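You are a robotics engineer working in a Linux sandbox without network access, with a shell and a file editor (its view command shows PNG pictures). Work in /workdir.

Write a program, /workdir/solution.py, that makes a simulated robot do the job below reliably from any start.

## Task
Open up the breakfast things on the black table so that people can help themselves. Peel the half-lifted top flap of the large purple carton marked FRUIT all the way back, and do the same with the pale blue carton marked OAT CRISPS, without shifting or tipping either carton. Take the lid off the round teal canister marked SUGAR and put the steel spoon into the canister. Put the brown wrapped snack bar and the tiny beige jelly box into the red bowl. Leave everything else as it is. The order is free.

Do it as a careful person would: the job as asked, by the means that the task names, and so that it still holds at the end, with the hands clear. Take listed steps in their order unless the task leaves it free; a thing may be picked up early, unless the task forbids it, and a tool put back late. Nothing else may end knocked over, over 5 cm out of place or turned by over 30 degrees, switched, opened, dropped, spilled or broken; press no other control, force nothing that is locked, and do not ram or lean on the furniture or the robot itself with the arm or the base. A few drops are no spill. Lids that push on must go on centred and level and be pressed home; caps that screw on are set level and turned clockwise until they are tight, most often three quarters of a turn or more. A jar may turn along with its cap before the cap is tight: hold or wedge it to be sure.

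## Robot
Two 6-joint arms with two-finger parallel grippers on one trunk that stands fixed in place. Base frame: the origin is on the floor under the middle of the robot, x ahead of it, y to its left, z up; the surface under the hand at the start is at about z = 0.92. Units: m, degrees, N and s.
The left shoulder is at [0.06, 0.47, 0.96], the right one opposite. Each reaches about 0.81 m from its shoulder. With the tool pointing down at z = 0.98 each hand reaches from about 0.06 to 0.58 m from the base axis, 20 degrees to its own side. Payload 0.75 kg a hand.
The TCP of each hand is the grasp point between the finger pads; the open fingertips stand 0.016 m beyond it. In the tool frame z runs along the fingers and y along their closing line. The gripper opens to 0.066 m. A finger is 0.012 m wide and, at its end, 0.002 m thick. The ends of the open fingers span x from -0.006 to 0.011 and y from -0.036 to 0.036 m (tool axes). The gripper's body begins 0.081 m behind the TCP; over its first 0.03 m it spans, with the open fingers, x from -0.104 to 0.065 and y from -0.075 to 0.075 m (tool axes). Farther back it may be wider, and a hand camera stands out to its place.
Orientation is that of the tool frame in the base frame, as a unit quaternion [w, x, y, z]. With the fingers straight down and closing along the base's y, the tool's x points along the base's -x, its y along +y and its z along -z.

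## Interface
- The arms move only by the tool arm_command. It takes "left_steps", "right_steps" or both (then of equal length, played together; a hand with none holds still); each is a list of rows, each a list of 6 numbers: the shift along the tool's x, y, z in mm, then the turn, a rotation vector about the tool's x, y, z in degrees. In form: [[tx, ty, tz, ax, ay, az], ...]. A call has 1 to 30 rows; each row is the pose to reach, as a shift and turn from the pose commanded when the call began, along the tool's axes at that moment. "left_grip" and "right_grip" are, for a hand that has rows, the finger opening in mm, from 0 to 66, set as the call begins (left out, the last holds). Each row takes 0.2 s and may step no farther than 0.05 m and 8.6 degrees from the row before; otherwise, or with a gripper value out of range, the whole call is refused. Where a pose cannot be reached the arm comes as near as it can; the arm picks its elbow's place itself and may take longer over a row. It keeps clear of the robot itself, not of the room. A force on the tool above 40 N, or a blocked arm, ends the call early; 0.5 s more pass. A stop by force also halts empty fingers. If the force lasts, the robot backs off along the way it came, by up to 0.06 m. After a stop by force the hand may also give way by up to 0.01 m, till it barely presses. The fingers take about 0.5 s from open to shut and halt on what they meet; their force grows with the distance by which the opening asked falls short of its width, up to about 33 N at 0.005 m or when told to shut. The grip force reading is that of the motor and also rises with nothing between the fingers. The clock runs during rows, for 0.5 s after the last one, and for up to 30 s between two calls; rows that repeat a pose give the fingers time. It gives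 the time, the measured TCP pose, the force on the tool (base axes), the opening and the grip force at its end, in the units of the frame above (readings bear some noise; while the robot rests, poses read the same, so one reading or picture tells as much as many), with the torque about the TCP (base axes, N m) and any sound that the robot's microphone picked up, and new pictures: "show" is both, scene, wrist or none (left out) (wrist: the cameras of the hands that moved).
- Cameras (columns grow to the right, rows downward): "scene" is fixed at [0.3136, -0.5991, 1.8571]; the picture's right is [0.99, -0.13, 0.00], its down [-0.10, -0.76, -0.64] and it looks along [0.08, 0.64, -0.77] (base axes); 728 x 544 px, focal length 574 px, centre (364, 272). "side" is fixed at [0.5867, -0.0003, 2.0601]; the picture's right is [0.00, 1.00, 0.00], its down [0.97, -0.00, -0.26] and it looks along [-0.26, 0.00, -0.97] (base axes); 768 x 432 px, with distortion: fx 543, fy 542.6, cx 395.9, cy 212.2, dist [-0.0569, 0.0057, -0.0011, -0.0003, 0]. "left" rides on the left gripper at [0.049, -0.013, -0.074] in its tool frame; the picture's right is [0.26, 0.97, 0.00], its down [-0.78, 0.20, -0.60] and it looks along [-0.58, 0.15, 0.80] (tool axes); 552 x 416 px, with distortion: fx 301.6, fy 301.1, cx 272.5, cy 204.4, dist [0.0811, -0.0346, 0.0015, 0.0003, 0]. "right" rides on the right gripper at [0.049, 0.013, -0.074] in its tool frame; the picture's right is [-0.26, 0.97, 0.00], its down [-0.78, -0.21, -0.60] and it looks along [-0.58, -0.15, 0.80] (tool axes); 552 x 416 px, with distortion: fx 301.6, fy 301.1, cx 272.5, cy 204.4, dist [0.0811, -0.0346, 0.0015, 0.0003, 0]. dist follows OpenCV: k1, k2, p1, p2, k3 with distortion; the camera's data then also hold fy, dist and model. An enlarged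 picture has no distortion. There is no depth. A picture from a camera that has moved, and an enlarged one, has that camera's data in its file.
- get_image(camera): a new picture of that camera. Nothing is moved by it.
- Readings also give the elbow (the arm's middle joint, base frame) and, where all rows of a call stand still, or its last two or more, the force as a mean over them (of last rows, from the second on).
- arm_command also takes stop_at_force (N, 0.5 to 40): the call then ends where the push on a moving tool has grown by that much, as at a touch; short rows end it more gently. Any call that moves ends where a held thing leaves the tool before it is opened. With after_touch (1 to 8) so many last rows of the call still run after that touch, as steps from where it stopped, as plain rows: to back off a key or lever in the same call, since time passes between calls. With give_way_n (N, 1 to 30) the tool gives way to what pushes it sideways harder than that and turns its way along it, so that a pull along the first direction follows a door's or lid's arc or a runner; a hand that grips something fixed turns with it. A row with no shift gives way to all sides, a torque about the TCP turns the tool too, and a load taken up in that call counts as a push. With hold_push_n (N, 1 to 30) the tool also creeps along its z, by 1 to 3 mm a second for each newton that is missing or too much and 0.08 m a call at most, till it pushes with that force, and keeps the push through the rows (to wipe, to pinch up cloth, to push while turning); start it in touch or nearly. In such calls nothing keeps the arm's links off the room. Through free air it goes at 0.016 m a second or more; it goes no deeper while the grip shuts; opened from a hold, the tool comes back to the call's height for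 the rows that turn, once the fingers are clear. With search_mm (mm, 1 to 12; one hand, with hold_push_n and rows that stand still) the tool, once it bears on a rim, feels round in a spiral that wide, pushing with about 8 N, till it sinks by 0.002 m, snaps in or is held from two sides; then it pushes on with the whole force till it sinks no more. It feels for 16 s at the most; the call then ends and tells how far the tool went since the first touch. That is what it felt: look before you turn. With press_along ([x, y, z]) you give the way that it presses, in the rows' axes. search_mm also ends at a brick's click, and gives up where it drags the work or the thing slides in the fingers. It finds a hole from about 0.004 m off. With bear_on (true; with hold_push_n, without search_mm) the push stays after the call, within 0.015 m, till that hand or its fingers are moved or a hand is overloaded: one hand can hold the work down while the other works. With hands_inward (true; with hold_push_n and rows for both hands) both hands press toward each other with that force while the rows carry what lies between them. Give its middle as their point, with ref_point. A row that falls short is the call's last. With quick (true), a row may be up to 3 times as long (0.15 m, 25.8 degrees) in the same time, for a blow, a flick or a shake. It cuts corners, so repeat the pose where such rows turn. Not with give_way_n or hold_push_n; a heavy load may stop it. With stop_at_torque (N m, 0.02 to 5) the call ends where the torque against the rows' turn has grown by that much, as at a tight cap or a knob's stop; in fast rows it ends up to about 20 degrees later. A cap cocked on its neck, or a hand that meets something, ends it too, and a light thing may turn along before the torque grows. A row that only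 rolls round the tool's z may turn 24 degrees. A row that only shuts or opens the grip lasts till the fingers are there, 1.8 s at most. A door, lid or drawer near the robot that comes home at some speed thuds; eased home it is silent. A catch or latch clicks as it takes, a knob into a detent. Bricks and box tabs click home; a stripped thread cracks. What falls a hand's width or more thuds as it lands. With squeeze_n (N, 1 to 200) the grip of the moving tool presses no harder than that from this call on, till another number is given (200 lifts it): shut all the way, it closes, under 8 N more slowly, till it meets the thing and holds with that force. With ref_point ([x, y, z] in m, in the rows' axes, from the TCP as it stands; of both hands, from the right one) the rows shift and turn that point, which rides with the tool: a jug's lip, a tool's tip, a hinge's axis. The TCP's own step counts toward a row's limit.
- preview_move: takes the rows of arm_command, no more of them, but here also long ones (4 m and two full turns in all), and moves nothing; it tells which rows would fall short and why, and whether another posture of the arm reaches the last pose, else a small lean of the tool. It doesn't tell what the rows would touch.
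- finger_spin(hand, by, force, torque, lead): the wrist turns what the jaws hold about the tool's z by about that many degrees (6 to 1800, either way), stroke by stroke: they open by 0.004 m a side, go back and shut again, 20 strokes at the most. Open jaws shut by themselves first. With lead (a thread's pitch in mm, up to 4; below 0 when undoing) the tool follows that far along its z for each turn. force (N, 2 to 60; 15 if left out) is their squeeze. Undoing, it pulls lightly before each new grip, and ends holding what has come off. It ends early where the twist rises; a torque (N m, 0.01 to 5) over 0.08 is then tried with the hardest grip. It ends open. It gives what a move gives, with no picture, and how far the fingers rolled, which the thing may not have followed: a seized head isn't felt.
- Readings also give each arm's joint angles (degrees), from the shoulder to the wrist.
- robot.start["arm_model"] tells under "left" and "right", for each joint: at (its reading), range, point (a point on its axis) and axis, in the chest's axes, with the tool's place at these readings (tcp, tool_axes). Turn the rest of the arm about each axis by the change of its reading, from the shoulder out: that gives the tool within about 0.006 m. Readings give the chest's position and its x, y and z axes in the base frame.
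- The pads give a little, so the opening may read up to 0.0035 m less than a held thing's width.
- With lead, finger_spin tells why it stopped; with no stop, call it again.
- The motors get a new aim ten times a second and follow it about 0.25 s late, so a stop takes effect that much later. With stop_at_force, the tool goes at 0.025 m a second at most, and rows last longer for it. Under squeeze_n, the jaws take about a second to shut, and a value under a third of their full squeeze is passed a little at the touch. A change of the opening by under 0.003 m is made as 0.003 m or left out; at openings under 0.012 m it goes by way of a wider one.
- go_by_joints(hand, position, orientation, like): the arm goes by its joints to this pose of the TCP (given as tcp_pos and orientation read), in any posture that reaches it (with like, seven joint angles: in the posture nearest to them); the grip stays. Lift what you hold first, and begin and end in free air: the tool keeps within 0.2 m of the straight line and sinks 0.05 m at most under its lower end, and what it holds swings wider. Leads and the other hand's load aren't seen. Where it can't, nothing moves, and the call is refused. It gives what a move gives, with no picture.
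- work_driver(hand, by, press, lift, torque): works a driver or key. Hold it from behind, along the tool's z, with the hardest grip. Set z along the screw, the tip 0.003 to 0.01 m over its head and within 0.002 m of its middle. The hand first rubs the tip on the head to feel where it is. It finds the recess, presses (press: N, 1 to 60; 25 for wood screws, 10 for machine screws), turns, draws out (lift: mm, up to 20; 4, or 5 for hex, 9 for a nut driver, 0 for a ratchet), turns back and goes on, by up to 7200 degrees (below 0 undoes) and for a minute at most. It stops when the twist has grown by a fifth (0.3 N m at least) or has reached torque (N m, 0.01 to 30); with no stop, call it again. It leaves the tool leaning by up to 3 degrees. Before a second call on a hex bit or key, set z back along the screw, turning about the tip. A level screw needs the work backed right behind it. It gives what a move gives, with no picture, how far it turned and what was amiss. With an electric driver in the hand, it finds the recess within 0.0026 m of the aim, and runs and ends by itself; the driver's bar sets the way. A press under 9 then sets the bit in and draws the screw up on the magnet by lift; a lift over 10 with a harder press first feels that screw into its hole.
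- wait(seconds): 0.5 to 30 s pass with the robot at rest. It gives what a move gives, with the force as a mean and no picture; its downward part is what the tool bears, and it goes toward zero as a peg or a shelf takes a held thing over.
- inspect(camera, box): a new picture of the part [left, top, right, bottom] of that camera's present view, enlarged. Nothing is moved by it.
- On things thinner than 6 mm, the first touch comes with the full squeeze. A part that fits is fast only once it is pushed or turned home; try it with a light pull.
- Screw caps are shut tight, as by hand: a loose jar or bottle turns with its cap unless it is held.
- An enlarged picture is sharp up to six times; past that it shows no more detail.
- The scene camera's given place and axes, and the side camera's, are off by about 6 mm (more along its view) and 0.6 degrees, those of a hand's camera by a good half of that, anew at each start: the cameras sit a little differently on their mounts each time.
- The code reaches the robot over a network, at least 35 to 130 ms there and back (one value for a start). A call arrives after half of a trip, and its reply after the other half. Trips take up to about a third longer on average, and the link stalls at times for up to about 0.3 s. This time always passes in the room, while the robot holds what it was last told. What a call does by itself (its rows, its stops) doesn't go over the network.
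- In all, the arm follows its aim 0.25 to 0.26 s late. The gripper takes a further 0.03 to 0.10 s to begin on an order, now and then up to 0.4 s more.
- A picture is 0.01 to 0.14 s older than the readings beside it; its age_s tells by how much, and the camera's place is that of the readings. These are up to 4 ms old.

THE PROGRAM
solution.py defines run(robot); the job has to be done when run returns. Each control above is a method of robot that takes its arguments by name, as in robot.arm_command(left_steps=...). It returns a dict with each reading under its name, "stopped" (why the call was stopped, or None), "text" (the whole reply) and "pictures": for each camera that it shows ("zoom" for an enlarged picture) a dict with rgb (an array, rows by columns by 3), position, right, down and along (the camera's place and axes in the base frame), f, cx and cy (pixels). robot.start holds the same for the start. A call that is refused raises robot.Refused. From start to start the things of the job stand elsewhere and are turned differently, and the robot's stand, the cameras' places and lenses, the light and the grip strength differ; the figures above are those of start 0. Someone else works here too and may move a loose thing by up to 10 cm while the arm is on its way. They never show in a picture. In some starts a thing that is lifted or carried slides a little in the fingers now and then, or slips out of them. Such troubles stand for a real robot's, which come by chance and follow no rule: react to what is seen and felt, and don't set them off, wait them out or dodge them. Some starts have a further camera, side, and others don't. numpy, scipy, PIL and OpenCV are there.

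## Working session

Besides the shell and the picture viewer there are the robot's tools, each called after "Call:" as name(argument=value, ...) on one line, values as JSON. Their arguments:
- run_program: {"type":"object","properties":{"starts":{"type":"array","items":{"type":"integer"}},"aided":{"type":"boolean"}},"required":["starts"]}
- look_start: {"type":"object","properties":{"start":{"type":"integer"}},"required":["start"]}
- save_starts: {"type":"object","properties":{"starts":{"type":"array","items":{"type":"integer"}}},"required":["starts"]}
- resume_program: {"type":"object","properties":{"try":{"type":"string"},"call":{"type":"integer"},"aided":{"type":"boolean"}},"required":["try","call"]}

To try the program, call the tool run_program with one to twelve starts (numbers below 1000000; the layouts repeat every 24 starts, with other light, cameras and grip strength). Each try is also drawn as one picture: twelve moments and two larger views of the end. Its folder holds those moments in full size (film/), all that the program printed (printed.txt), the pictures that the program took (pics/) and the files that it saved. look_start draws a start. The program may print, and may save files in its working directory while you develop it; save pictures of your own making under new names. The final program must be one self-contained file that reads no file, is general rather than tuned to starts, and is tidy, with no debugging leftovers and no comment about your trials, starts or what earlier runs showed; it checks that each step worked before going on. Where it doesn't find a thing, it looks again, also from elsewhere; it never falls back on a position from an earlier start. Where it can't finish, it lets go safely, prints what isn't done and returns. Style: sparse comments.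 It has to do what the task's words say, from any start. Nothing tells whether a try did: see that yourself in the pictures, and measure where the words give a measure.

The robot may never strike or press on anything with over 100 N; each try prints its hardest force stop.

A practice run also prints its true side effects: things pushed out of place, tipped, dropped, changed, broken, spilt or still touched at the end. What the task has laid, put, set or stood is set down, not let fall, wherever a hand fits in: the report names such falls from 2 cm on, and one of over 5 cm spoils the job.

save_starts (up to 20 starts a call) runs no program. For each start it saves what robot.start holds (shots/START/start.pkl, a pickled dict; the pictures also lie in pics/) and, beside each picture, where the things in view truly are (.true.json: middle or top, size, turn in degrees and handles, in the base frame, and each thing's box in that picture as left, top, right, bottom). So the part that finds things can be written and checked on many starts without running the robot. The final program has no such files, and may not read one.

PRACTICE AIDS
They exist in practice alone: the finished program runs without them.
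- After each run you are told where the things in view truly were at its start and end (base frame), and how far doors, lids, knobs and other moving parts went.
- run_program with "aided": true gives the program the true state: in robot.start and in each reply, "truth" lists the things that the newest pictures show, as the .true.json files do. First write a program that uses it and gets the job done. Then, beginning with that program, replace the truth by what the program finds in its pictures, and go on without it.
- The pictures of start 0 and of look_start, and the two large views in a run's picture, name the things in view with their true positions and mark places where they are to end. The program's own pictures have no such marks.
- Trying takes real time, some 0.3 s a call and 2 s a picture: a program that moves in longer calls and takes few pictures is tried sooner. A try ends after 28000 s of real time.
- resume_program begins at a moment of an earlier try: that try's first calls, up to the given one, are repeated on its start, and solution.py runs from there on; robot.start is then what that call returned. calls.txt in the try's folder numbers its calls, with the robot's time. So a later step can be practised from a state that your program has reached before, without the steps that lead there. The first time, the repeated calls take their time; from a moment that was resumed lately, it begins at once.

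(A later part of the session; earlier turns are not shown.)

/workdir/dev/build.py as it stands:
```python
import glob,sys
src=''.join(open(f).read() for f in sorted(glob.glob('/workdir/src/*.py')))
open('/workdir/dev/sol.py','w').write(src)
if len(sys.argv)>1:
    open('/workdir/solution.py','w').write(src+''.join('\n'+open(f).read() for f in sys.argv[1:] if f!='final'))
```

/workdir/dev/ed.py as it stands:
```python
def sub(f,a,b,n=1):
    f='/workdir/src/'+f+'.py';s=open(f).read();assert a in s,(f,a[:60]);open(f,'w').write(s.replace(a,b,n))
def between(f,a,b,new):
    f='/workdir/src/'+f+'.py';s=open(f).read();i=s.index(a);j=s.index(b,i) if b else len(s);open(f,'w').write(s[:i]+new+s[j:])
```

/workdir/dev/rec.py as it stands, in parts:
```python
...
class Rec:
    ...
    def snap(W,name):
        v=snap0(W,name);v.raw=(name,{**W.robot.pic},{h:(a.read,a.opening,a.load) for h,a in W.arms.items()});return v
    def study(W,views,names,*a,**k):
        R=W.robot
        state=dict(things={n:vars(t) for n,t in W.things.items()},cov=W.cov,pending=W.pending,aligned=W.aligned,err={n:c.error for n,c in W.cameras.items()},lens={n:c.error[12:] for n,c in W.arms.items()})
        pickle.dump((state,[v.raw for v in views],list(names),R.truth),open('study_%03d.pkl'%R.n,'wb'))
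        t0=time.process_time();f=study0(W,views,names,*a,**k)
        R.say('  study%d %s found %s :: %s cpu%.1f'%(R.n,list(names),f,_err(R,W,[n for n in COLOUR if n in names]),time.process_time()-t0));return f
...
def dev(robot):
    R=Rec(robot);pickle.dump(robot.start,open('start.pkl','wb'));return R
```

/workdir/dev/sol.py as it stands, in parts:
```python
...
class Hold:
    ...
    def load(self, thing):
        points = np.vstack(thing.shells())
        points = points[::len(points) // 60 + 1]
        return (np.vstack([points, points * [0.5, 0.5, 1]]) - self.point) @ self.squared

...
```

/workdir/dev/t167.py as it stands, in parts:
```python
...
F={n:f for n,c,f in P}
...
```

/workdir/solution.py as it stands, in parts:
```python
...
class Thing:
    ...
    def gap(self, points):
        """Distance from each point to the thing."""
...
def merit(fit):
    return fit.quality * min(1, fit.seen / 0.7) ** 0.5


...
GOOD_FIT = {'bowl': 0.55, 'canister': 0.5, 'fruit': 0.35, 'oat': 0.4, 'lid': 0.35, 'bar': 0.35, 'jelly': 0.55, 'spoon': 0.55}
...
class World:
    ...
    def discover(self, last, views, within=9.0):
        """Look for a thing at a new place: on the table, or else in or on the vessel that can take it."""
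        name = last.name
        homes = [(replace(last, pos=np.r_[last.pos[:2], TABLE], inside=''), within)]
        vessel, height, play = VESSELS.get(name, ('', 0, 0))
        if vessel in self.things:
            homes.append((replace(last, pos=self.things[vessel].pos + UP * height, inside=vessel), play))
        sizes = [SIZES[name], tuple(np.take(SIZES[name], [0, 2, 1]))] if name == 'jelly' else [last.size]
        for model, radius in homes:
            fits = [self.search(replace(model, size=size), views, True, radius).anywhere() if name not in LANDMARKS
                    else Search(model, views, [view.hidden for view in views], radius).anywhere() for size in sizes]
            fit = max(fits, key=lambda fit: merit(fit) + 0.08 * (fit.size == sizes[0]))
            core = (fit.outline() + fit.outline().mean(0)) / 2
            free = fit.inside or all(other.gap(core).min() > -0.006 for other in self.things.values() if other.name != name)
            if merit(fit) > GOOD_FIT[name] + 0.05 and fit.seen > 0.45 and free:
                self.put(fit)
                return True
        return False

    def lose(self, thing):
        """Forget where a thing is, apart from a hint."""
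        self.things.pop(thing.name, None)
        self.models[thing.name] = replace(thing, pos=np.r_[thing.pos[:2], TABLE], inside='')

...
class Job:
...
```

```bash
cd /workdir; python3 - <<'E'
import pickle,numpy as np
R=pickle.load(open('/tmp/inb.pkl','rb'))
for isin in (True,False):
    r=[(x[0],x[1],x[4][0][0],x[4][0][1],round(x[4][0][0]/max(min(1,x[4][0][1]/.7)**.5,1e-3),2)) for x in R if x[2]==isin]
    r.sort(key=lambda x:x[4] if isin else -x[4]);print(isin,r[:10])
    if isin: print([x for x in r if not(x[2]>.6 and x[3]>.45)])
E
```

```text
True [('024_start75', 121, 0.23, 0.19, 0.44), ('029_start108', 122, 0.48, 0.61, 0.51), ('023_start49', 117, 0.46, 0.4, 0.61), ('024_start72', 222, 0.45, 0.34, 0.65), ('029_start108', 138, 0.67, 0.74, 0.67), ('023_start57', 118, 0.68, 0.85, 0.68), ('024_start72', 207, 0.56, 0.46, 0.69), ('026_start72', 29, 0.57, 0.48, 0.69), ('024_start72', 192, 0.6, 0.48, 0.72), ('023_start52', 116, 0.72, 0.69, 0.73)]
[('024_start75', 121, 0.23, 0.19, 0.44), ('029_start108', 122, 0.48, 0.61, 0.51), ('023_start49', 117, 0.46, 0.4, 0.61), ('024_start72', 222, 0.45, 0.34, 0.65), ('024_start72', 207, 0.56, 0.46, 0.69), ('026_start72', 29, 0.57, 0.48, 0.69), ('024_start72', 192, 0.6, 0.48, 0.72), ('024_start82', 197, 0.73, 0.45, 0.91)]
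False [('022_start18', 66, 0.27, 0.13, 0.63), ('022_start25', 78, 0.11, 0.03, 0.53), ('023_start62', 66, 0.2, 0.1, 0.53), ('036_start120', 66, 0.17, 0.12, 0.41), ('023_start52', 71, 0.22, 0.21, 0.4), ('036_start116', 67, 0.16, 0.11, 0.4), ('024_start80', 96, 0.27, 0.35, 0.38), ('022_start27', 80, 0.2, 0.2, 0.37), ('022_start27', 73, 0.19, 0.2, 0.36), ('024_start72', 148, 0.21, 0.24, 0.36)]
```

```bash
cd /workdir; cat src/h_plan.py
```

```text
# ---------------------------------------------------------------- plans

def stretch_cost(q):
    """A nearly straight arm moves less truly and feels less."""
    return max(0, 55 - q[2] / DEG) ** 2 / 900


def flap_tip(axes):
    """The foremost upper and lower corner of the fingertips while the shut hand lies on its side."""
    corners = [max(finger(0, side, [0]), key=lambda corner: axes[0] @ corner + abs(corner[1])) for side in (-1, 1)]
    return sorted(corners, key=lambda corner: -axes[2] @ corner)


def flap_line(carton):
    """The way of the fingertips, as x and z from the hinge, and the hand's pitch. The flap rides up on them by its tuck tab,
    as a push nearer to the hinge would tip the carton, and they grow steeper so as not to lift it by the tab."""
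    width = carton.size[0]
    return [(-width - 0.085, 0.06, 24), (-width - 0.025, 0.012, 14), (0.013 - width, 0.0125, 14), (0.018 - width, width - 0.023, 15),
            (-0.02, width - 0.012, 19), (-0.005, width - 0.0068, 24), (0.008, width - 0.0072, 28),
            (width - 0.027, width - 0.017, 29), (width - 0.016, 0.022, 31), (width - 0.022, 0.01, 33)]


def flap_poses(arm, carton, style):
    (y, azimuth), poses = style, []
    for x, z, pitch in flap_line(carton):
        axes = pointing(azimuth, pitch * DEG, arm.side * np.pi / 2)
        poses.append((carton.world([x + carton.size[0] / 2, y, z + carton.size[2]]) - axes @ flap_tip(axes)[0], axes))
    return poses


def flap_style(arm, carton):
    """Where along the flap the finger works, and from which side."""
    planner = copy(arm)
    planner.things = {**arm.things, carton.name: replace(carton, flap=FLAP_OPEN)}
    side = np.sign(arm.shoulder[1] - carton.pos[1])
    options = [(3 * y + 0.2 * share + (y > 0.06), (y * side, arm.bearing(carton.pos) * share))
               for y, share in product((0.02, 0.04, 0.055, carton.size[1] * 0.38), (0, 0.35, 0.55, 0.7, 1))]

    def extra(style):
        path = [planner.solve(*pose) for pose in flap_poses(arm, carton, style)]
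        cost = squeeze_cost(planner.clearance(path, hand_balls(0), (carton.name,)), 0.003, 0.02)
        return cost if cost == np.inf else cost + stretch_cost(path[-2])
    return cheapest(options, extra)[0]


def backed_off(pos, axes):
    """A pose higher up and farther back, in the plane between the jaws."""
    return pos + (UP - axes[2, 1] * axes[:, 1] - axes[:, 2]) * 0.036, axes


@dataclass
class Hold:
    """A way to take a thing: TCP and tool axes in its frame, the axes once the jaws have squared it up, and its width."""
    point: np.ndarray
    axes: np.ndarray
    squared: np.ndarray
    width: float

    def poses(self, thing):
        """The pose above the thing and the pose at it."""
        pose = thing.world(self.point), rot(2, thing.yaw) @ self.axes
        return backed_off(*pose), pose

    def placed(self, pos, axes):
        return pos + axes @ self.point, axes @ self.squared

    def left(self, thing, pos, axes):
        """The thing as the tool leaves it at this pose."""
        frame = axes @ self.squared.T
        return replace(thing, pos=pos - frame @ self.point, yaw=np.arctan2(frame[1, 0], frame[0, 0]))

    def load(self, thing):
        points = np.vstack(thing.shells())
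        points = points[::len(points) // 60 + 1]
        return (np.vstack([points, points * [0.5, 0.5, 1]]) - self.point) @ self.squared

    @property
    def opening(self):
        return min(WIDE, self.width + 0.028)


def span(size, point, axes):
    """How far the jaws must open to pass round a box on their way to this pose."""
    x, y, z = ((np.mgrid[-0.5:0.5:9j, -0.5:0.5:9j, 0:1:9j].reshape(3, -1).T * size - point) @ axes).T
    passed = (z < TIP_Z + 0.003) & (abs(x - TIP_X) < 0.012 + 0.348 * (TIP_Z - z))
    return 2 * (abs(y) - 0.094 * (TIP_Z - z))[passed].max()


def holds(thing, goal):
    """Ways to take a thing, each with a cost. The spots on it are given as cost, x and z."""
    tilts, skews, liked, leeway = np.arange(-44, 45, 11), [(0, 0)], 0, 40
    if thing.name == 'lid':
        spots, floor = [(0, 0, 0.036)], 0.0265
        ways = [(angle, 0.021, 0) for angle in range(0, 180, 20)]
    elif thing.name == 'spoon':
        spots, floor, ways = [(1.35, -0.045, 0.006), (0.75, -0.025, 0.008), (0.15, 0.005, 0.012), (2, 0.02, 0.015)], 0, [(0, 0.01, 0)]
        skews, leeway = [(0, 0), (-12, 0), (12, 0), (-22, 0), (22, 0), (0, -6), (0, 6)], 20  # twisted jaws may roll it over
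        if goal == 'canister':
            spots, tilts, liked = spots[:2], np.arange(-42, 1, 7), -25
    else:
        length, width, height = thing.size
        spots = [(3 * abs(side), side * length / 4, max(height - 0.014, height / 2)) for side in (0, -1, 1)]
        floor, tilts = 0.002, np.arange(-66, 67, 11)
        ways = [(0, width, 0.6 * (width > 0.04))] + [(90, length, 0.6)] * (length < 0.06)
        skews = list(product((0, -9, 9, -18, 18, -27, 27), (0, -8, 8, -18, 18)))
    options = []
    for (angle, width, base), flip, tilt, (twist, lean) in product(ways, (0, np.pi), tilts, skews):
        squared = rot(2, angle * DEG) @ rot(1, np.pi + tilt * DEG) @ rot(2, flip)
        axes = rot(2, twist * DEG) @ squared @ rot(0, lean * DEG)
        lowest = (np.vstack([finger(width, side, [0]) for side in (-1, 1)]) @ axes[2]).min()
        for cost, x, z in spots:
            point = [x, 0, z] - axes[:, 2] * (TIP_Z - min(0.011, z))
            point[2] = max(point[2], floor - lowest)
            need = max(width, span(thing.size, point, axes)) if thing.name == 'jelly' else width
            if need < WIDE - 0.005:
                cost += base + ((tilt - liked) / 55) ** 2 + abs(twist) / leeway + abs(lean) / 20 + 200 * max(0, need - 0.054)
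                options.append((cost, Hold(point, axes, squared, need)))
    return options


def bowl_floor(bowl, points):
    """Height of the bowl's inside under each point."""
    radius, height = PROFILES['bowl'][:-1].T
    return bowl.pos[2] + np.interp(norm((points - bowl.pos)[:, :2]) + 0.0035, radius, np.maximum(height + 0.003, 0.007))


def rests_in_bowl(thing, bowl, other):
    """Places for a thing in the bowl: in the middle, or beside what is there. Each is a cost and a way down."""
    if other:
        apart = (other.size[1] + thing.size[1]) / 2 + 0.003
        spots = [(other.yaw + flip, other.world([0, side * apart, 0])) for flip in (0, np.pi) for side in (-1, 1)]
    else:
        spots = [(yaw, bowl.pos) for yaw in np.arange(0, 360, 15) * DEG]
    options = []
    for yaw, pos in spots:
        points = replace(thing, pos=pos * [1, 1, 0], yaw=yaw).outline()
        pos = np.r_[pos[:2], (bowl_floor(bowl, points) - points[:, 2]).max() - 0.004 * bool(other and thing.name == 'jelly')]
        options.append((15 * norm((pos - bowl.pos)[:2]), [(pos + UP * 0.06, rot(2, yaw)), (pos, rot(2, yaw))]))
    return options


def handle_gap(spoon, points):
    """Distance to the room that the fingers need on both sides of the spoon's handle."""
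    return line_gap(points, spoon.world([(-0.055, 0, 0.01), (-0.02, 0, 0.01)])) - 0.028


def rests_on_table(arm, thing, goal, points, clutter):
    """The freest places on the table. A thing that is to go on to another goal has to be easy to take from there."""
    balls = [(0, height, PROFILES['lid'][0, 0]) for height in (0.005, 0.045, 0.2)]
    if thing.size:
        balls = [(share * thing.size[0], 0.01, 0.03) for share in (-0.35, 0, 0.35)] + [(-0.06 * (thing.name == 'spoon'), 0.085, 0.055)]
    crowding, cell = [], norm(points[0, 1] - points[0, 0])
    for _, height, radius in balls:
        disc = np.hypot(*np.mgrid[-7:8, -7:8]) * cell < radius + 0.011
        cost, centres = ndimage.correlate(clutter, 25 * disc / disc.sum()) * (height < 0.05), points.reshape(-1, 3) + UP * height
        for name, other in arm.things.items():
            if name != thing.name:
                gap = np.minimum(other.gap(centres), handle_gap(other, centres) if name == 'spoon' else 1)
                gap = gap.reshape(clutter.shape) - radius
                cost = cost + 2 * np.clip(1 - gap / (0.05 if name == 'bowl' else 0.03), 0, 2) ** 2 + 99 * (gap < 0.008)
        crowding.append(cost)
    options, easy = [], sorted(holds(thing, goal), key=lambda option: option[0])[:12]

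    def handy(laid):
        return any(arm.room(hold.poses(laid), hand_balls(hold.opening), ('table', thing.name)) > 0.007 for _, hold in easy)

    for yaw in np.arange(0, 360, 20) * DEG:
        frame = rot(2, yaw)
        cost = np.max([ndimage.shift(each, -ball[0] * frame[:2, 0] / cell, order=0, cval=99) for ball, each in zip(balls, crowding)], 0)
        cost += norm((points - thing.pos)[..., :2]) + 40 * np.maximum(0, norm(points - arm.shoulder) - 0.5)
        for _ in range(5):
            spot = points.reshape(-1, 3)[cost.argmin()]
            if cost.min() < 12 and (goal == 'table' or handy(replace(thing, pos=spot, yaw=yaw))):
                options.append((cost.min(), [(spot + UP * 0.06, frame), (spot, frame)]))
            cost[norm(points - spot) < 0.025] = 99
    return options


def rests_in_canister(canister):
    """Ways for the spoon to go in upright, with room on the side to which it may droop, and to end leaning on its tip."""
    options, tip = [], np.array([SIZES['spoon'][0] / 2, 0, 0.012])
    for spin, side, lean in product(np.arange(0, 360, 15), (0, -45, 45, -90, 90, 180), (26, 18)):
        upright, away = rot(2, spin * DEG) @ rot(1, np.pi / 2), rot(2, (spin + 180 + side) * DEG)
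        tips = canister.pos + UP * 0.165 + upright[:, 2] * 0.02, canister.pos + UP * 0.009 - away[:, 0] * 0.021
        frames = [turn(away[:, 1] * angle * DEG) @ upright for angle in (4, lean)]
        options.append((abs(side) / 400 + (26 - lean) / 50, [(point - axes @ tip, axes) for point, axes in zip(tips, frames)]))
    return options


def best_rest(arm, thing, hold, rests, touch, least=0.002):
    """The tool's poses above and at the best of the rests, and its cost."""
    load, hand = hold.load(thing), hand_balls(hold.width + 0.01)
    load = np.c_[load, np.zeros(len(load))]
    options = []
    for cost, way in rests:
        poses = [hold.placed(*pose) for pose in way]
        path = [arm.solve(*pose) for pose in poses]
        if all(q is not None for q in path):
            options.append((cost + 0.08 * abs(path[1][3]) + 0.03 * abs(path[1][5]) + 0.2 * norm(path[1] - path[0]) + stretch_cost(path[1]), poses))

    def extra(poses):
        path = [arm.solve(*pose) for pose in poses_between(*poses, 3)]
        gap = min(arm.clearance(path, hand, touch[1:]), arm.clearance(path, load, touch) + 0.005)
        return squeeze_cost(gap, least, 0.015) + 80 * arm.dip(*poses[1])
    return cheapest(options, extra)


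def best_hold(arm, thing, rests, touch):
    """The best hold for taking a thing to one of the rests."""
    planner = copy(arm)
    planner.things = {name: other for name, other in arm.things.items() if name != thing.name}
    options = []
    for cost, hold in holds(thing, touch[0]):
        path = [arm.solve(*pose) for pose in hold.poses(thing)]
        if all(q is not None for q in path):
            options.append((cost + 0.08 * abs(path[1][3]) + 0.04 * abs(path[1][5]) + 0.2 * norm(path[1] - path[0]) + stretch_cost(path[1]), hold))
    least, own = min((cost for cost, _ in rests), default=0), ('table', thing.name, thing.inside)

    def extra(hold):
        poses = hold.poses(thing)
        squared = hold.left(thing, *poses[1]).outline()
        gaps = [other.gap(squared).min() + 0.005 for name, other in planner.things.items() if name not in own]
        cost = squeeze_cost(min(arm.room(poses_between(*poses, 2), hand_balls(hold.opening), own), *gaps), 0.003, 0.02)
        return cost if cost == np.inf else cost + 80 * arm.dip(*poses[1]) + best_rest(planner, thing, hold, rests, touch)[1] - least
    return cheapest(options, extra)[0]
```

```bash
cd /workdir; python3 - <<'E'
import sys;sys.path.insert(0,'dev')
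from ed import *
sub('g_world',"""        name = last.name
        homes =""","""        name, others = last.name, [other for other in self.things.values() if other.name != last.name]
        homes =""")
sub('g_world',"""            free = fit.inside or all(other.gap(core).min() > -0.006 for other in self.things.values() if other.name != name)
            if merit(fit) > GOOD_FIT[name] + 0.05 and fit.seen > 0.45 and free:
""","""            free = fit.inside or all(other.gap(core).min() > -0.006 for other in others)
            shared = fit.inside and any(other.inside == fit.inside for other in others)  # its neighbour may cover most of it
            need, share = (0.42, 0.25) if shared else (GOOD_FIT[name] + 0.05, 0.45)
            if merit(fit) > need and fit.seen > share and free:
""")
E
cat > dev/e20.py <<'E'
def run(robot):
    """dev: no side camera"""
    R=dev(robot);R.start={**R.start,'pictures':{k:v for k,v in R.start['pictures'].items() if k!='side'}};pickle.dump(R.start,open('start.pkl','wb'))
    Job(R).run()
E
python3 dev/build.py; cat >> dev/t167.py <<'E'
for ns in ([160,161,162],[449,450,451]):
    if 'jelly' in W.things: W.lose(W.things['jelly'])
    print(W.study([snap(J,F[n]) for n in ns],['jelly','bowl']),W.things.get('jelly'))
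E
OMP_NUM_THREADS=1 python3 dev/t167.py | tail -2; python3 dev/build.py dev/rec.py dev/e20.py; tail -5 solution.py
```

```text
['bowl', 'jelly'] Thing(name='jelly', pos=array([ 0.34, -0.13,  0.94]), yaw=np.float64(0.6616096481151635), size=(0.054, 0.029, 0.05), flap=np.float64(0.6981317007977318), covered=True, with_spoon=False, inside='bowl', quality=np.float64(0.8230882261886224), seen=np.float64(0.35439200461374265))
['bowl', 'jelly'] Thing(name='jelly', pos=array([0.64, 0.25, 0.92]), yaw=np.float64(1.6196026137373696), size=(np.float64(0.054), np.float64(0.05), np.float64(0.029)), flap=np.float64(0.6981317007977318), covered=True, with_spoon=False, inside='', quality=np.float64(0.6983888149261475), seen=np.float64(0.9981614713779252))

def run(robot):
    """dev: no side camera"""
    R=dev(robot);R.start={**R.start,'pictures':{k:v for k,v in R.start['pictures'].items() if k!='side'}};pickle.dump(R.start,open('start.pkl','wb'))
    Job(R).run()
```

Call:
run_program(starts=[167,2001,2004,2007,2010,2013,2016,2019], aided=true)

```text
start 167: the program ran to its end; ended at 499 s after 370 calls; force stops 0; side effects: none; picture: runs/045_start167/film.png
truly, at the start (base frame, m): pastry box flap middle [0.552, 0.096, 1.13], turned to 39.6 degrees (shut 0.0, open 170.0); oat cereal box flap middle [0.552, -0.154, 1.135], turned to 39.8 degrees (shut 0.0, open 170.0); canister middle [0.389, 0.038, 0.987], turned -171.0 degrees; spoon middle [0.369, 0.174, 0.929], turned 23.0 degrees; snack bar middle [0.312, -0.378, 0.931], turned 89.0 degrees; bowl middle [0.353, -0.133, 0.946], turned 80.0 degrees; jelly box middle [0.589, -0.309, 0.945], turned 173.0 degrees; sponge middle [0.57, -0.595, 0.936]; camera power brick middle [0.595, 0.285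, 0.935], turned -90.0 degrees; camera mains cord middle [0.416, 0.374, 0.761]; oat cereal box middle [0.55, -0.154, 1.019], turned -90.0 degrees; pastry pack middle [0.539, 0.15, 0.994], turned -90.0 degrees; right table drawer middle [0.425, -0.68, 0.781], slid to 0.0 (shut 0.0, open 0.33)
truly, at the end (base frame, m): pastry box flap middle [0.607, 0.096, 1.118], turned to 168.0 degrees (shut 0.0, open 170.0); oat cereal box flap middle [0.602, -0.154, 1.124], turned to 170.0 degrees (shut 0.0, open 170.0); canister middle [0.389, 0.035, 0.987], turned -174.0 degrees; spoon middle [0.392, 0.005, 1.011], turned 146.0 degrees; snack bar middle [0.352, -0.132, 0.961], turned 42.0 degrees; bowl middle [0.353, -0.133, 0.946], turned 81.0 degrees; jelly box middle [0.373, -0.155, 0.965], turned -137.0 degrees; lid middle [0.38, 0.293, 0.942], turned -131.0 degrees; sponge middle [0.57, -0.595, 0.936]; camera power brick middle [0.595, 0.285, 0.935], turned -90.0 degrees; camera mains cord middle [0.416, 0.374, 0.761]; pastry pack middle [0.539, 0.15, 0.994], turned -90.0 degrees; oat cereal box middle [0.55, -0.154, 1.019], turned -90.0 degrees
truly, parts that move: pastry box flap turns from 0 (shut) to 170 (open) degrees: 39.6 at the start, 39.6 to 168 on the way, 168 at the end; oat cereal box flap turns from 0 (shut) to 170 (open) degrees: 39.8 at the start, 39.8 to 170 on the way, 170 at the end; right table drawer slides from 0 (shut) to 330 (open) mm: 0 at the start, 0 to 0 on the way, 0 at the end; left table drawer slides from 0 (shut) to 330 (open) mm: 0 at the start, 0 to 0 on the way, 0 at the end
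Setback: the spoon has moved
Setback: the canister has moved
All done.

start 2001: the program ran to its end; ended at 427 s after 324 calls; force stops 0; side effects: none; picture: runs/045_start2001/film.png
truly, at the start (base frame, m): pastry box flap middle [0.552, 0.171, 1.13], turned to 39.6 degrees (shut 0.0, open 170.0); oat cereal box flap middle [0.552, -0.079, 1.135], turned to 39.8 degrees (shut 0.0, open 170.0); canister middle [0.364, 0.1, 0.987], turned -11.0 degrees; spoon middle [0.41, 0.3, 0.929], turned 143.0 degrees; snack bar middle [0.357, -0.251, 0.931], turned -155.0 degrees; bowl middle [0.409, -0.095, 0.946], turned -7.0 degrees; jelly box middle [0.469, -0.328, 0.945], turned 109.0 degrees; raisin box middle [0.347, -0.588, 0.987], turned 0.0 degrees; can of soup middle [0.478, -0.59, 0.975], turned -70.0 degrees; rice cake box middle [0.365, -0.716, 1.005], turned -96.0 degrees; shortbread box middle [0.583, -0.475, 0.957], turned -87.0 degrees; pastry pack middle [0.539, 0.225, 0.994], turned -90.0 degrees; camera power brick middle [0.595, 0.585, 0.935], turned -90.0 degrees; sponge middle [0.57, -0.295, 0.936]; lid middle [0.364, 0.1, 1.063], turned -11.0 degrees; can of vegetables middle [0.52, -0.725, 0.961], turned -90.0 degrees
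truly, at the end (base frame, m): pastry box flap middle [0.606, 0.171, 1.118], turned to 169.3 degrees (shut 0.0, open 170.0); oat cereal box flap middle [0.602, -0.079, 1.125], turned to 167.8 degrees (shut 0.0, open 170.0); canister middle [0.364, 0.1, 0.987], turned -11.0 degrees; spoon middle [0.38, 0.083, 1.01], turned 138.0 degrees; snack bar middle [0.415, -0.1, 0.963], turned -131.0 degrees; bowl middle [0.41, -0.095, 0.946], turned -7.0 degrees; jelly box middle [0.392, -0.075, 0.957], turned 39.0 degrees; raisin box middle [0.347, -0.588, 0.987], turned 0.0 degrees; can of soup middle [0.478, -0.59, 0.975], turned -70.0 degrees; lid middle [0.479, 0.383, 0.942], turned 30.0 degrees; rice cake box middle [0.365, -0.716, 1.005], turned -96.0 degrees; shortbread box middle [0.583, -0.475, 0.957], turned -87.0 degrees; pastry pack middle [0.539, 0.225, 0.994], turned -90.0 degrees; camera power brick middle [0.595, 0.585, 0.935], turned -90.0 degrees; sponge middle [0.57, -0.295, 0.936]; pastry pack middle [0.561, 0.225, 0.994], turned -90.0 degrees
truly, parts that move: pastry box flap turns from 0 (shut) to 170 (open) degrees: 39.6 at the start, 39.6 to 169.3 on the way, 169.3 at the end; oat cereal box flap turns from 0 (shut) to 170 (open) degrees: 39.8 at the start, 39.8 to 167.8 on the way, 167.8 at the end; right table drawer slides from 0 (shut) to 330 (open) mm: 0 at the start, 0 to 0 on the way, 0 at the end; left table drawer slides from 0 (shut) to 330 (open) mm: 0 at the start, 0 to 0 on the way, 0 at the end
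All done.

start 2004: the program ran to its end; ended at 468 s after 343 calls; force stops 0; side effects: none; picture: runs/045_start2004/film.png
truly, at the start (base frame, m): pastry box flap middle [0.569, 0.13, 1.13], turned to 39.6 degrees (shut 0.0, open 170.0); oat cereal box flap middle [0.569, -0.12, 1.135], turned to 39.8 degrees (shut 0.0, open 170.0); canister middle [0.369, 0.059, 0.987], turned -79.0 degrees; spoon middle [0.379, 0.319, 0.929], turned -115.0 degrees; snack bar middle [0.382, -0.261, 0.931], turned -106.0 degrees; bowl middle [0.381, -0.096, 0.946], turned 94.0 degrees; jelly box middle [0.49, -0.304, 0.945], turned -10.0 degrees; raisin box middle [0.397, -0.738, 0.987], turned 0.0 degrees; sponge middle [0.62, -0.445, 0.936]; can of soup middle [0.528, -0.74, 0.975], turned -70.0 degrees; camera power brick middle [0.645, 0.435, 0.935], turned -90.0 degrees; shortbread box middle [0.633, -0.625, 0.957], turned -87.0 degrees; right table drawer middle [0.475, -0.53, 0.781], slid to 0.0 (shut 0.0, open 0.33); lid middle [0.369, 0.059, 1.063], turned -79.0 degrees; pastry pack middle [0.578, 0.184, 0.994], turned -90.0 degrees; camera mains cord middle [0.466, 0.524, 0.761]
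truly, at the end (base frame, m): pastry box flap middle [0.624, 0.13, 1.117], turned to 170.0 degrees (shut 0.0, open 170.0); oat cereal box flap middle [0.62, -0.12, 1.124], turned to 170.0 degrees (shut 0.0, open 170.0); canister middle [0.369, 0.059, 0.987], turned -79.0 degrees; spoon middle [0.38, 0.039, 1.01], turned 122.0 degrees; snack bar middle [0.387, -0.097, 0.963], turned -134.0 degrees; bowl middle [0.383, -0.095, 0.946], turned 94.0 degrees; jelly box middle [0.362, -0.074, 0.952], turned 44.0 degrees; raisin box middle [0.397, -0.738, 0.987], turned 0.0 degrees; lid middle [0.507, 0.33, 0.942], turned -38.0 degrees; sponge middle [0.62, -0.445, 0.936]; can of soup middle [0.528, -0.74, 0.975], turned -70.0 degrees; camera power brick middle [0.645, 0.435, 0.935], turned -90.0 degrees; shortbread box middle [0.633, -0.625, 0.957], turned -87.0 degrees; right table drawer middle [0.475, -0.53, 0.781], slid to 0.0 (shut 0.0, open 0.33); pastry pack middle [0.578, 0.184, 0.994], turned -90.0 degrees; rice cake box middle [0.415, -0.866, 1.005], turned -96.0 degrees
truly, parts that move: pastry box flap turns from 0 (shut) to 170 (open) degrees: 39.6 at the start, 39.6 to 170 on the way, 170 at the end; oat cereal box flap turns from 0 (shut) to 170 (open) degrees: 39.8 at the start, 39.8 to 170 on the way, 170 at the end; right table drawer slides from 0 (shut) to 330 (open) mm: 0 at the start, 0 to 0 on the way, 0 at the end; left table drawer slides from 0 (shut) to 330 (open) mm: 0 at the start, 0 to 0 on the way, 0 at the end
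Setback: the jelly has moved
Setback: the jelly has moved
All done.

start 2007: the program ran to its end; ended at 502 s after 367 calls; force stops 0; side effects: none; picture: runs/045_start2007/film.png
truly, at the start (base frame, m): pastry box flap middle [0.552, 0.142, 1.13], turned to 39.6 degrees (shut 0.0, open 170.0); oat cereal box flap middle [0.552, -0.108, 1.135], turned to 39.8 degrees (shut 0.0, open 170.0); canister middle [0.331, 0.101, 0.987], turned 86.0 degrees; spoon middle [0.405, 0.287, 0.929], turned -170.0 degrees; snack bar middle [0.354, -0.209, 0.931], turned -158.0 degrees; bowl middle [0.394, -0.048, 0.946], turned -88.0 degrees; jelly box middle [0.354, -0.291, 0.945], turned 61.0 degrees; raisin box middle [0.347, -0.688, 0.987], turned 0.0 degrees; can of soup middle [0.478, -0.69, 0.975], turned -70.0 degrees; sponge middle [0.57, -0.395, 0.936]; shortbread box middle [0.583, -0.575, 0.957], turned -87.0 degrees; camera power brick middle [0.595, 0.485, 0.935], turned -90.0 degrees; lid middle [0.331, 0.101, 1.063], turned 86.0 degrees; rice cake box middle [0.365, -0.816, 1.005], turned -96.0 degrees; right table drawer middle [0.425, -0.48, 0.781], slid to 0.0 (shut 0.0, open 0.33); pastry pack middle [0.539, 0.196, 0.994], turned -90.0 degrees
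truly, at the end (base frame, m): pastry box flap middle [0.607, 0.142, 1.117], turned to 170.0 degrees (shut 0.0, open 170.0); oat cereal box flap middle [0.602, -0.108, 1.124], turned to 170.0 degrees (shut 0.0, open 170.0); canister middle [0.331, 0.101, 0.987], turned 85.0 degrees; spoon middle [0.312, 0.101, 1.008], turned -16.0 degrees; snack bar middle [0.389, -0.044, 0.962], turned 48.0 degrees; bowl middle [0.394, -0.048, 0.946], turned -88.0 degrees; jelly box middle [0.415, -0.068, 0.952], turned 47.0 degrees; lid middle [0.469, 0.41, 0.942], turned 146.0 degrees; raisin box middle [0.347, -0.688, 0.987], turned 0.0 degrees; can of soup middle [0.478, -0.69, 0.975], turned -70.0 degrees; sponge middle [0.57, -0.395, 0.936]; camera power brick middle [0.595, 0.485, 0.935], turned -90.0 degrees; shortbread box middle [0.583, -0.575, 0.957], turned -87.0 degrees; rice cake box middle [0.365, -0.816, 1.005], turned -96.0 degrees; pastry pack middle [0.539, 0.196, 0.994], turned -90.0 degrees; right table drawer middle [0.425, -0.48, 0.781], slid to 0.0 (shut 0.0, open 0.33)
truly, parts that move: pastry box flap turns from 0 (shut) to 170 (open) degrees: 39.6 at the start, 39.6 to 170 on the way, 170 at the end; oat cereal box flap turns from 0 (shut) to 170 (open) degrees: 39.8 at the start, 39.8 to 170 on the way, 170 at the end; right table drawer slides from 0 (shut) to 330 (open) mm: 0 at the start, 0 to 0 on the way, 0 at the end; left table drawer slides from 0 (shut) to 330 (open) mm: 0 at the start, 0 to 0 on the way, 0 at the end
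Setback: the left arm stopped in row 6 (left hand): the held thing left the tool; the commanded pose is now the measured one
All done.

start 2010: the program ran to its end; ended at 542 s after 394 calls; force stops 0; side effects: none; picture: runs/045_start2010/film.png
truly, at the start (base frame, m): pastry box flap middle [0.552, 0.157, 1.13], turned to 39.6 degrees (shut 0.0, open 170.0); oat cereal box flap middle [0.552, -0.093, 1.135], turned to 39.8 degrees (shut 0.0, open 170.0); canister middle [0.423, 0.093, 0.987], turned -168.0 degrees; spoon middle [0.347, 0.266, 0.929], turned -1.0 degrees; snack bar middle [0.359, -0.23, 0.931], turned 161.0 degrees; bowl middle [0.329, -0.099, 0.946], turned 94.0 degrees; jelly box middle [0.551, -0.311, 0.945], turned 104.0 degrees; sponge middle [0.57, -0.495, 0.936]; raisin box middle [0.347, -0.788, 0.987], turned 0.0 degrees; camera power brick middle [0.595, 0.385, 0.935], turned -90.0 degrees; pastry pack middle [0.539, 0.211, 0.994], turned -90.0 degrees; shortbread box middle [0.583, -0.675, 0.957], turned -87.0 degrees; pastry pack middle [0.561, 0.211, 0.994], turned -90.0 degrees; can of soup middle [0.478, -0.79, 0.975], turned -70.0 degrees; lid middle [0.423, 0.093, 1.063], turned -168.0 degrees; right table drawer middle [0.425, -0.58, 0.781], slid to 0.0 (shut 0.0, open 0.33)
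truly, at the end (base frame, m): pastry box flap middle [0.606, 0.157, 1.118], turned to 169.3 degrees (shut 0.0, open 170.0); oat cereal box flap middle [0.602, -0.093, 1.124], turned to 170.0 degrees (shut 0.0, open 170.0); canister middle [0.424, 0.094, 0.987], turned -167.0 degrees; spoon middle [0.415, 0.067, 1.009], turned 40.0 degrees; snack bar middle [0.33, -0.102, 0.961], turned 56.0 degrees; bowl middle [0.33, -0.1, 0.946], turned 95.0 degrees; jelly box middle [0.304, -0.085, 0.964], turned -124.0 degrees; lid middle [0.349, 0.38, 0.942], turned -148.0 degrees; sponge middle [0.57, -0.495, 0.936]; raisin box middle [0.347, -0.788, 0.987], turned 0.0 degrees; camera power brick middle [0.595, 0.385, 0.935], turned -90.0 degrees; pastry pack middle [0.539, 0.211, 0.994], turned -90.0 degrees; pastry pack middle [0.561, 0.211, 0.994], turned -90.0 degrees; shortbread box middle [0.583, -0.675, 0.957], turned -87.0 degrees; can of soup middle [0.478, -0.79, 0.975], turned -70.0 degrees; camera mains cord middle [0.416, 0.474, 0.761]
truly, parts that move: pastry box flap turns from 0 (shut) to 170 (open) degrees: 39.6 at the start, 39.6 to 169.3 on the way, 169.3 at the end; oat cereal box flap turns from 0 (shut) to 170 (open) degrees: 39.8 at the start, 39.8 to 170 on the way, 170 at the end; right table drawer slides from 0 (shut) to 330 (open) mm: 0 at the start, 0 to 0 on the way, 0 at the end; left table drawer slides from 0 (shut) to 330 (open) mm: 0 at the start, 0 to 0 on the way, 0 at the end
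Setback: the spoon has moved
All done.

start 2013: the program ran to its end; ended at 558 s after 400 calls; force stops 0; side effects: none; picture: runs/045_start2013/film.png
truly, at the start (base frame, m): pastry box flap middle [0.602, 0.149, 1.13], turned to 39.6 degrees (shut 0.0, open 170.0); oat cereal box flap middle [0.602, -0.101, 1.135], turned to 39.8 degrees (shut 0.0, open 170.0); canister middle [0.385, 0.081, 0.987], turned 176.0 degrees; spoon middle [0.4, 0.25, 0.929], turned 153.0 degrees; snack bar middle [0.397, -0.324, 0.931], turned 137.0 degrees; bowl middle [0.446, -0.09, 0.946], turned -167.0 degrees; jelly box middle [0.671, -0.203, 0.945], turned 8.0 degrees; sponge middle [0.62, -0.545, 0.936]; lid middle [0.385, 0.081, 1.063], turned 176.0 degrees; raisin box middle [0.397, -0.838, 0.987], turned 0.0 degrees; pastry pack middle [0.589, 0.203, 0.994], turned -90.0 degrees; camera power brick middle [0.645, 0.335, 0.935], turned -90.0 degrees; camera mains cord middle [0.466, 0.424, 0.761]; right table drawer middle [0.475, -0.63, 0.781], slid to 0.0 (shut 0.0, open 0.33)
truly, at the end (base frame, m): pastry box flap middle [0.657, 0.149, 1.118], turned to 169.6 degrees (shut 0.0, open 170.0); oat cereal box flap middle [0.652, -0.101, 1.124], turned to 170.0 degrees (shut 0.0, open 170.0); canister middle [0.385, 0.081, 0.987], turned 176.0 degrees; spoon middle [0.402, 0.071, 1.01], turned 115.0 degrees; snack bar middle [0.447, -0.09, 0.963], turned -133.0 degrees; bowl middle [0.446, -0.09, 0.946], turned -167.0 degrees; jelly box middle [0.422, -0.071, 0.965], turned 47.0 degrees; lid middle [0.44, 0.34, 0.942], turned -164.0 degrees; sponge middle [0.62, -0.545, 0.936]; raisin box middle [0.397, -0.838, 0.987], turned 0.0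 degrees; pastry pack middle [0.589, 0.203, 0.994], turned -90.0 degrees; camera power brick middle [0.645, 0.335, 0.935], turned -90.0 degrees; camera mains cord middle [0.466, 0.424, 0.761]; pastry pack middle [0.611, 0.203, 0.994], turned -90.0 degrees
truly, parts that move: pastry box flap turns from 0 (shut) to 170 (open) degrees: 39.6 at the start, 39.6 to 169.6 on the way, 169.6 at the end; oat cereal box flap turns from 0 (shut) to 170 (open) degrees: 39.8 at the start, 39.8 to 170 on the way, 170 at the end; right table drawer slides from 0 (shut) to 330 (open) mm: 0 at the start, 0 to 0 on the way, 0 at the end; left table drawer slides from 0 (shut) to 330 (open) mm: 0 at the start, 0 to 0 on the way, 0 at the end
Setback: the jelly is not in view
Setback: the spoon is not in view
All done.

start 2016: the program ran to its end; ended at 463 s after 327 calls; force stops 0; side effects: none; picture: runs/045_start2016/film.png
truly, at the start (base frame, m): pastry box flap middle [0.552, 0.208, 1.13], turned to 39.6 degrees (shut 0.0, open 170.0); oat cereal box flap middle [0.552, -0.042, 1.135], turned to 39.8 degrees (shut 0.0, open 170.0); canister middle [0.386, 0.162, 0.987], turned 76.0 degrees; spoon middle [0.343, 0.324, 0.929], turned 164.0 degrees; snack bar middle [0.341, -0.225, 0.931], turned 60.0 degrees; bowl middle [0.364, -0.055, 0.946], turned 172.0 degrees; jelly box middle [0.565, -0.3, 0.945], turned -176.0 degrees; lid middle [0.386, 0.162, 1.063], turned 76.0 degrees; sponge middle [0.57, -0.495, 0.936]; pastry pack middle [0.539, 0.262, 0.994], turned -90.0 degrees; raisin box middle [0.347, -0.788, 0.987], turned 0.0 degrees; pastry pack middle [0.561, 0.262, 0.994], turned -90.0 degrees; camera power brick middle [0.595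, 0.385, 0.935], turned -90.0 degrees; pastry box middle [0.55, 0.208, 1.015], turned -90.0 degrees; shortbread box middle [0.583, -0.675, 0.957], turned -87.0 degrees; can of soup middle [0.478, -0.79, 0.975], turned -70.0 degrees
truly, at the end (base frame, m): pastry box flap middle [0.607, 0.208, 1.119], turned to 167.6 degrees (shut 0.0, open 170.0); oat cereal box flap middle [0.602, -0.042, 1.124], turned to 170.0 degrees (shut 0.0, open 170.0); canister middle [0.387, 0.163, 0.987], turned 76.0 degrees; spoon middle [0.408, 0.154, 1.01], turned 151.0 degrees; snack bar middle [0.36, -0.051, 0.962], turned 59.0 degrees; bowl middle [0.362, -0.053, 0.946], turned 172.0 degrees; jelly box middle [0.389, -0.067, 0.952], turned -117.0 degrees; lid middle [0.401, 0.402, 0.942], turned 96.0 degrees; pastry pack middle [0.54, 0.262, 0.994], turned -90.0 degrees; sponge middle [0.57, -0.495, 0.936]; raisin box middle [0.347, -0.788, 0.987], turned 0.0 degrees; pastry pack middle [0.562, 0.262, 0.994], turned -90.0 degrees; camera power brick middle [0.595, 0.385, 0.935], turned -90.0 degrees; pastry box middle [0.551, 0.208, 1.015], turned -90.0 degrees; shortbread box middle [0.583, -0.675, 0.957], turned -87.0 degrees; camera mains cord middle [0.416, 0.474, 0.761]
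truly, parts that move: pastry box flap turns from 0 (shut) to 170 (open) degrees: 39.6 at the start, 39.6 to 167.6 on the way, 167.6 at the end; oat cereal box flap turns from 0 (shut) to 170 (open) degrees: 39.8 at the start, 39.8 to 170 on the way, 170 at the end; right table drawer slides from 0 (shut) to 330 (open) mm: 0 at the start, 0 to 0 on the way, 0 at the end; left table drawer slides from 0 (shut) to 330 (open) mm: 0 at the start, 0 to 0 on the way, 0 at the end
All done.

start 2019: the program ran to its end; ended at 550 s after 399 calls; force stops 0; side effects: none; picture: runs/045_start2019/film.png
truly, at the start (base frame, m): pastry box flap middle [0.552, 0.194, 1.13], turned to 39.6 degrees (shut 0.0, open 170.0); oat cereal box flap middle [0.552, -0.056, 1.135], turned to 39.8 degrees (shut 0.0, open 170.0); canister middle [0.417, 0.153, 0.987], turned 3.0 degrees; spoon middle [0.401, 0.288, 0.929], turned 4.0 degrees; snack bar middle [0.314, -0.204, 0.931], turned -140.0 degrees; bowl middle [0.384, -0.049, 0.946], turned 166.0 degrees; jelly box middle [0.606, -0.251, 0.945], turned 79.0 degrees; sponge middle [0.57, -0.495, 0.936]; lid middle [0.417, 0.153, 1.063], turned 3.0 degrees; raisin box middle [0.347, -0.788, 0.987], turned 0.0 degrees; pastry pack middle [0.539, 0.248, 0.994], turned -90.0 degrees; camera power brick middle [0.595, 0.385, 0.935], turned -90.0 degrees; pastry pack middle [0.561, 0.248, 0.994], turned -90.0 degrees; shortbread box middle [0.583, -0.675, 0.957], turned -87.0 degrees; pastry box middle [0.55, 0.194, 1.015], turned -90.0 degrees; can of soup middle [0.478, -0.79, 0.975], turned -70.0 degrees
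truly, at the end (base frame, m): pastry box flap middle [0.607, 0.194, 1.117], turned to 169.9 degrees (shut 0.0, open 170.0); oat cereal box flap middle [0.602, -0.056, 1.126], turned to 166.9 degrees (shut 0.0, open 170.0); canister middle [0.417, 0.152, 0.987], turned 3.0 degrees; spoon middle [0.439, 0.139, 1.012], turned -179.0 degrees; snack bar middle [0.382, -0.044, 0.962], turned -136.0 degrees; bowl middle [0.384, -0.048, 0.946], turned 164.0 degrees; jelly box middle [0.406, -0.071, 0.952], turned 45.0 degrees; lid middle [0.361, 0.391, 0.942], turned 23.0 degrees; sponge middle [0.57, -0.495, 0.936]; raisin box middle [0.347, -0.788, 0.987], turned 0.0 degrees; pastry pack middle [0.539, 0.248, 0.994], turned -90.0 degrees; camera power brick middle [0.595, 0.385, 0.935], turned -90.0 degrees; pastry pack middle [0.561, 0.248, 0.994], turned -90.0 degrees; shortbread box middle [0.583, -0.675, 0.957], turned -87.0 degrees; pastry box middle [0.55, 0.194, 1.015], turned -90.0 degrees; can of soup middle [0.478, -0.79, 0.975], turned -70.0 degrees
truly, parts that move: pastry box flap turns from 0 (shut) to 170 (open) degrees: 39.6 at the start, 39.6 to 169.9 on the way, 169.9 at the end; oat cereal box flap turns from 0 (shut) to 170 (open) degrees: 39.8 at the start, 39.8 to 166.9 on the way, 166.9 at the end; right table drawer slides from 0 (shut) to 330 (open) mm: 0 at the start, 0 to 0 on the way, 0 at the end; left table drawer slides from 0 (shut) to 330 (open) mm: 0 at the start, 0 to 0 on the way, 0 at the end
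Setback: the bar has moved
Setback: the left arm stopped in row 5 (left hand): the held thing left the tool; the commanded pose is now the measured one
Setback: the canister is not in view
All done.
```

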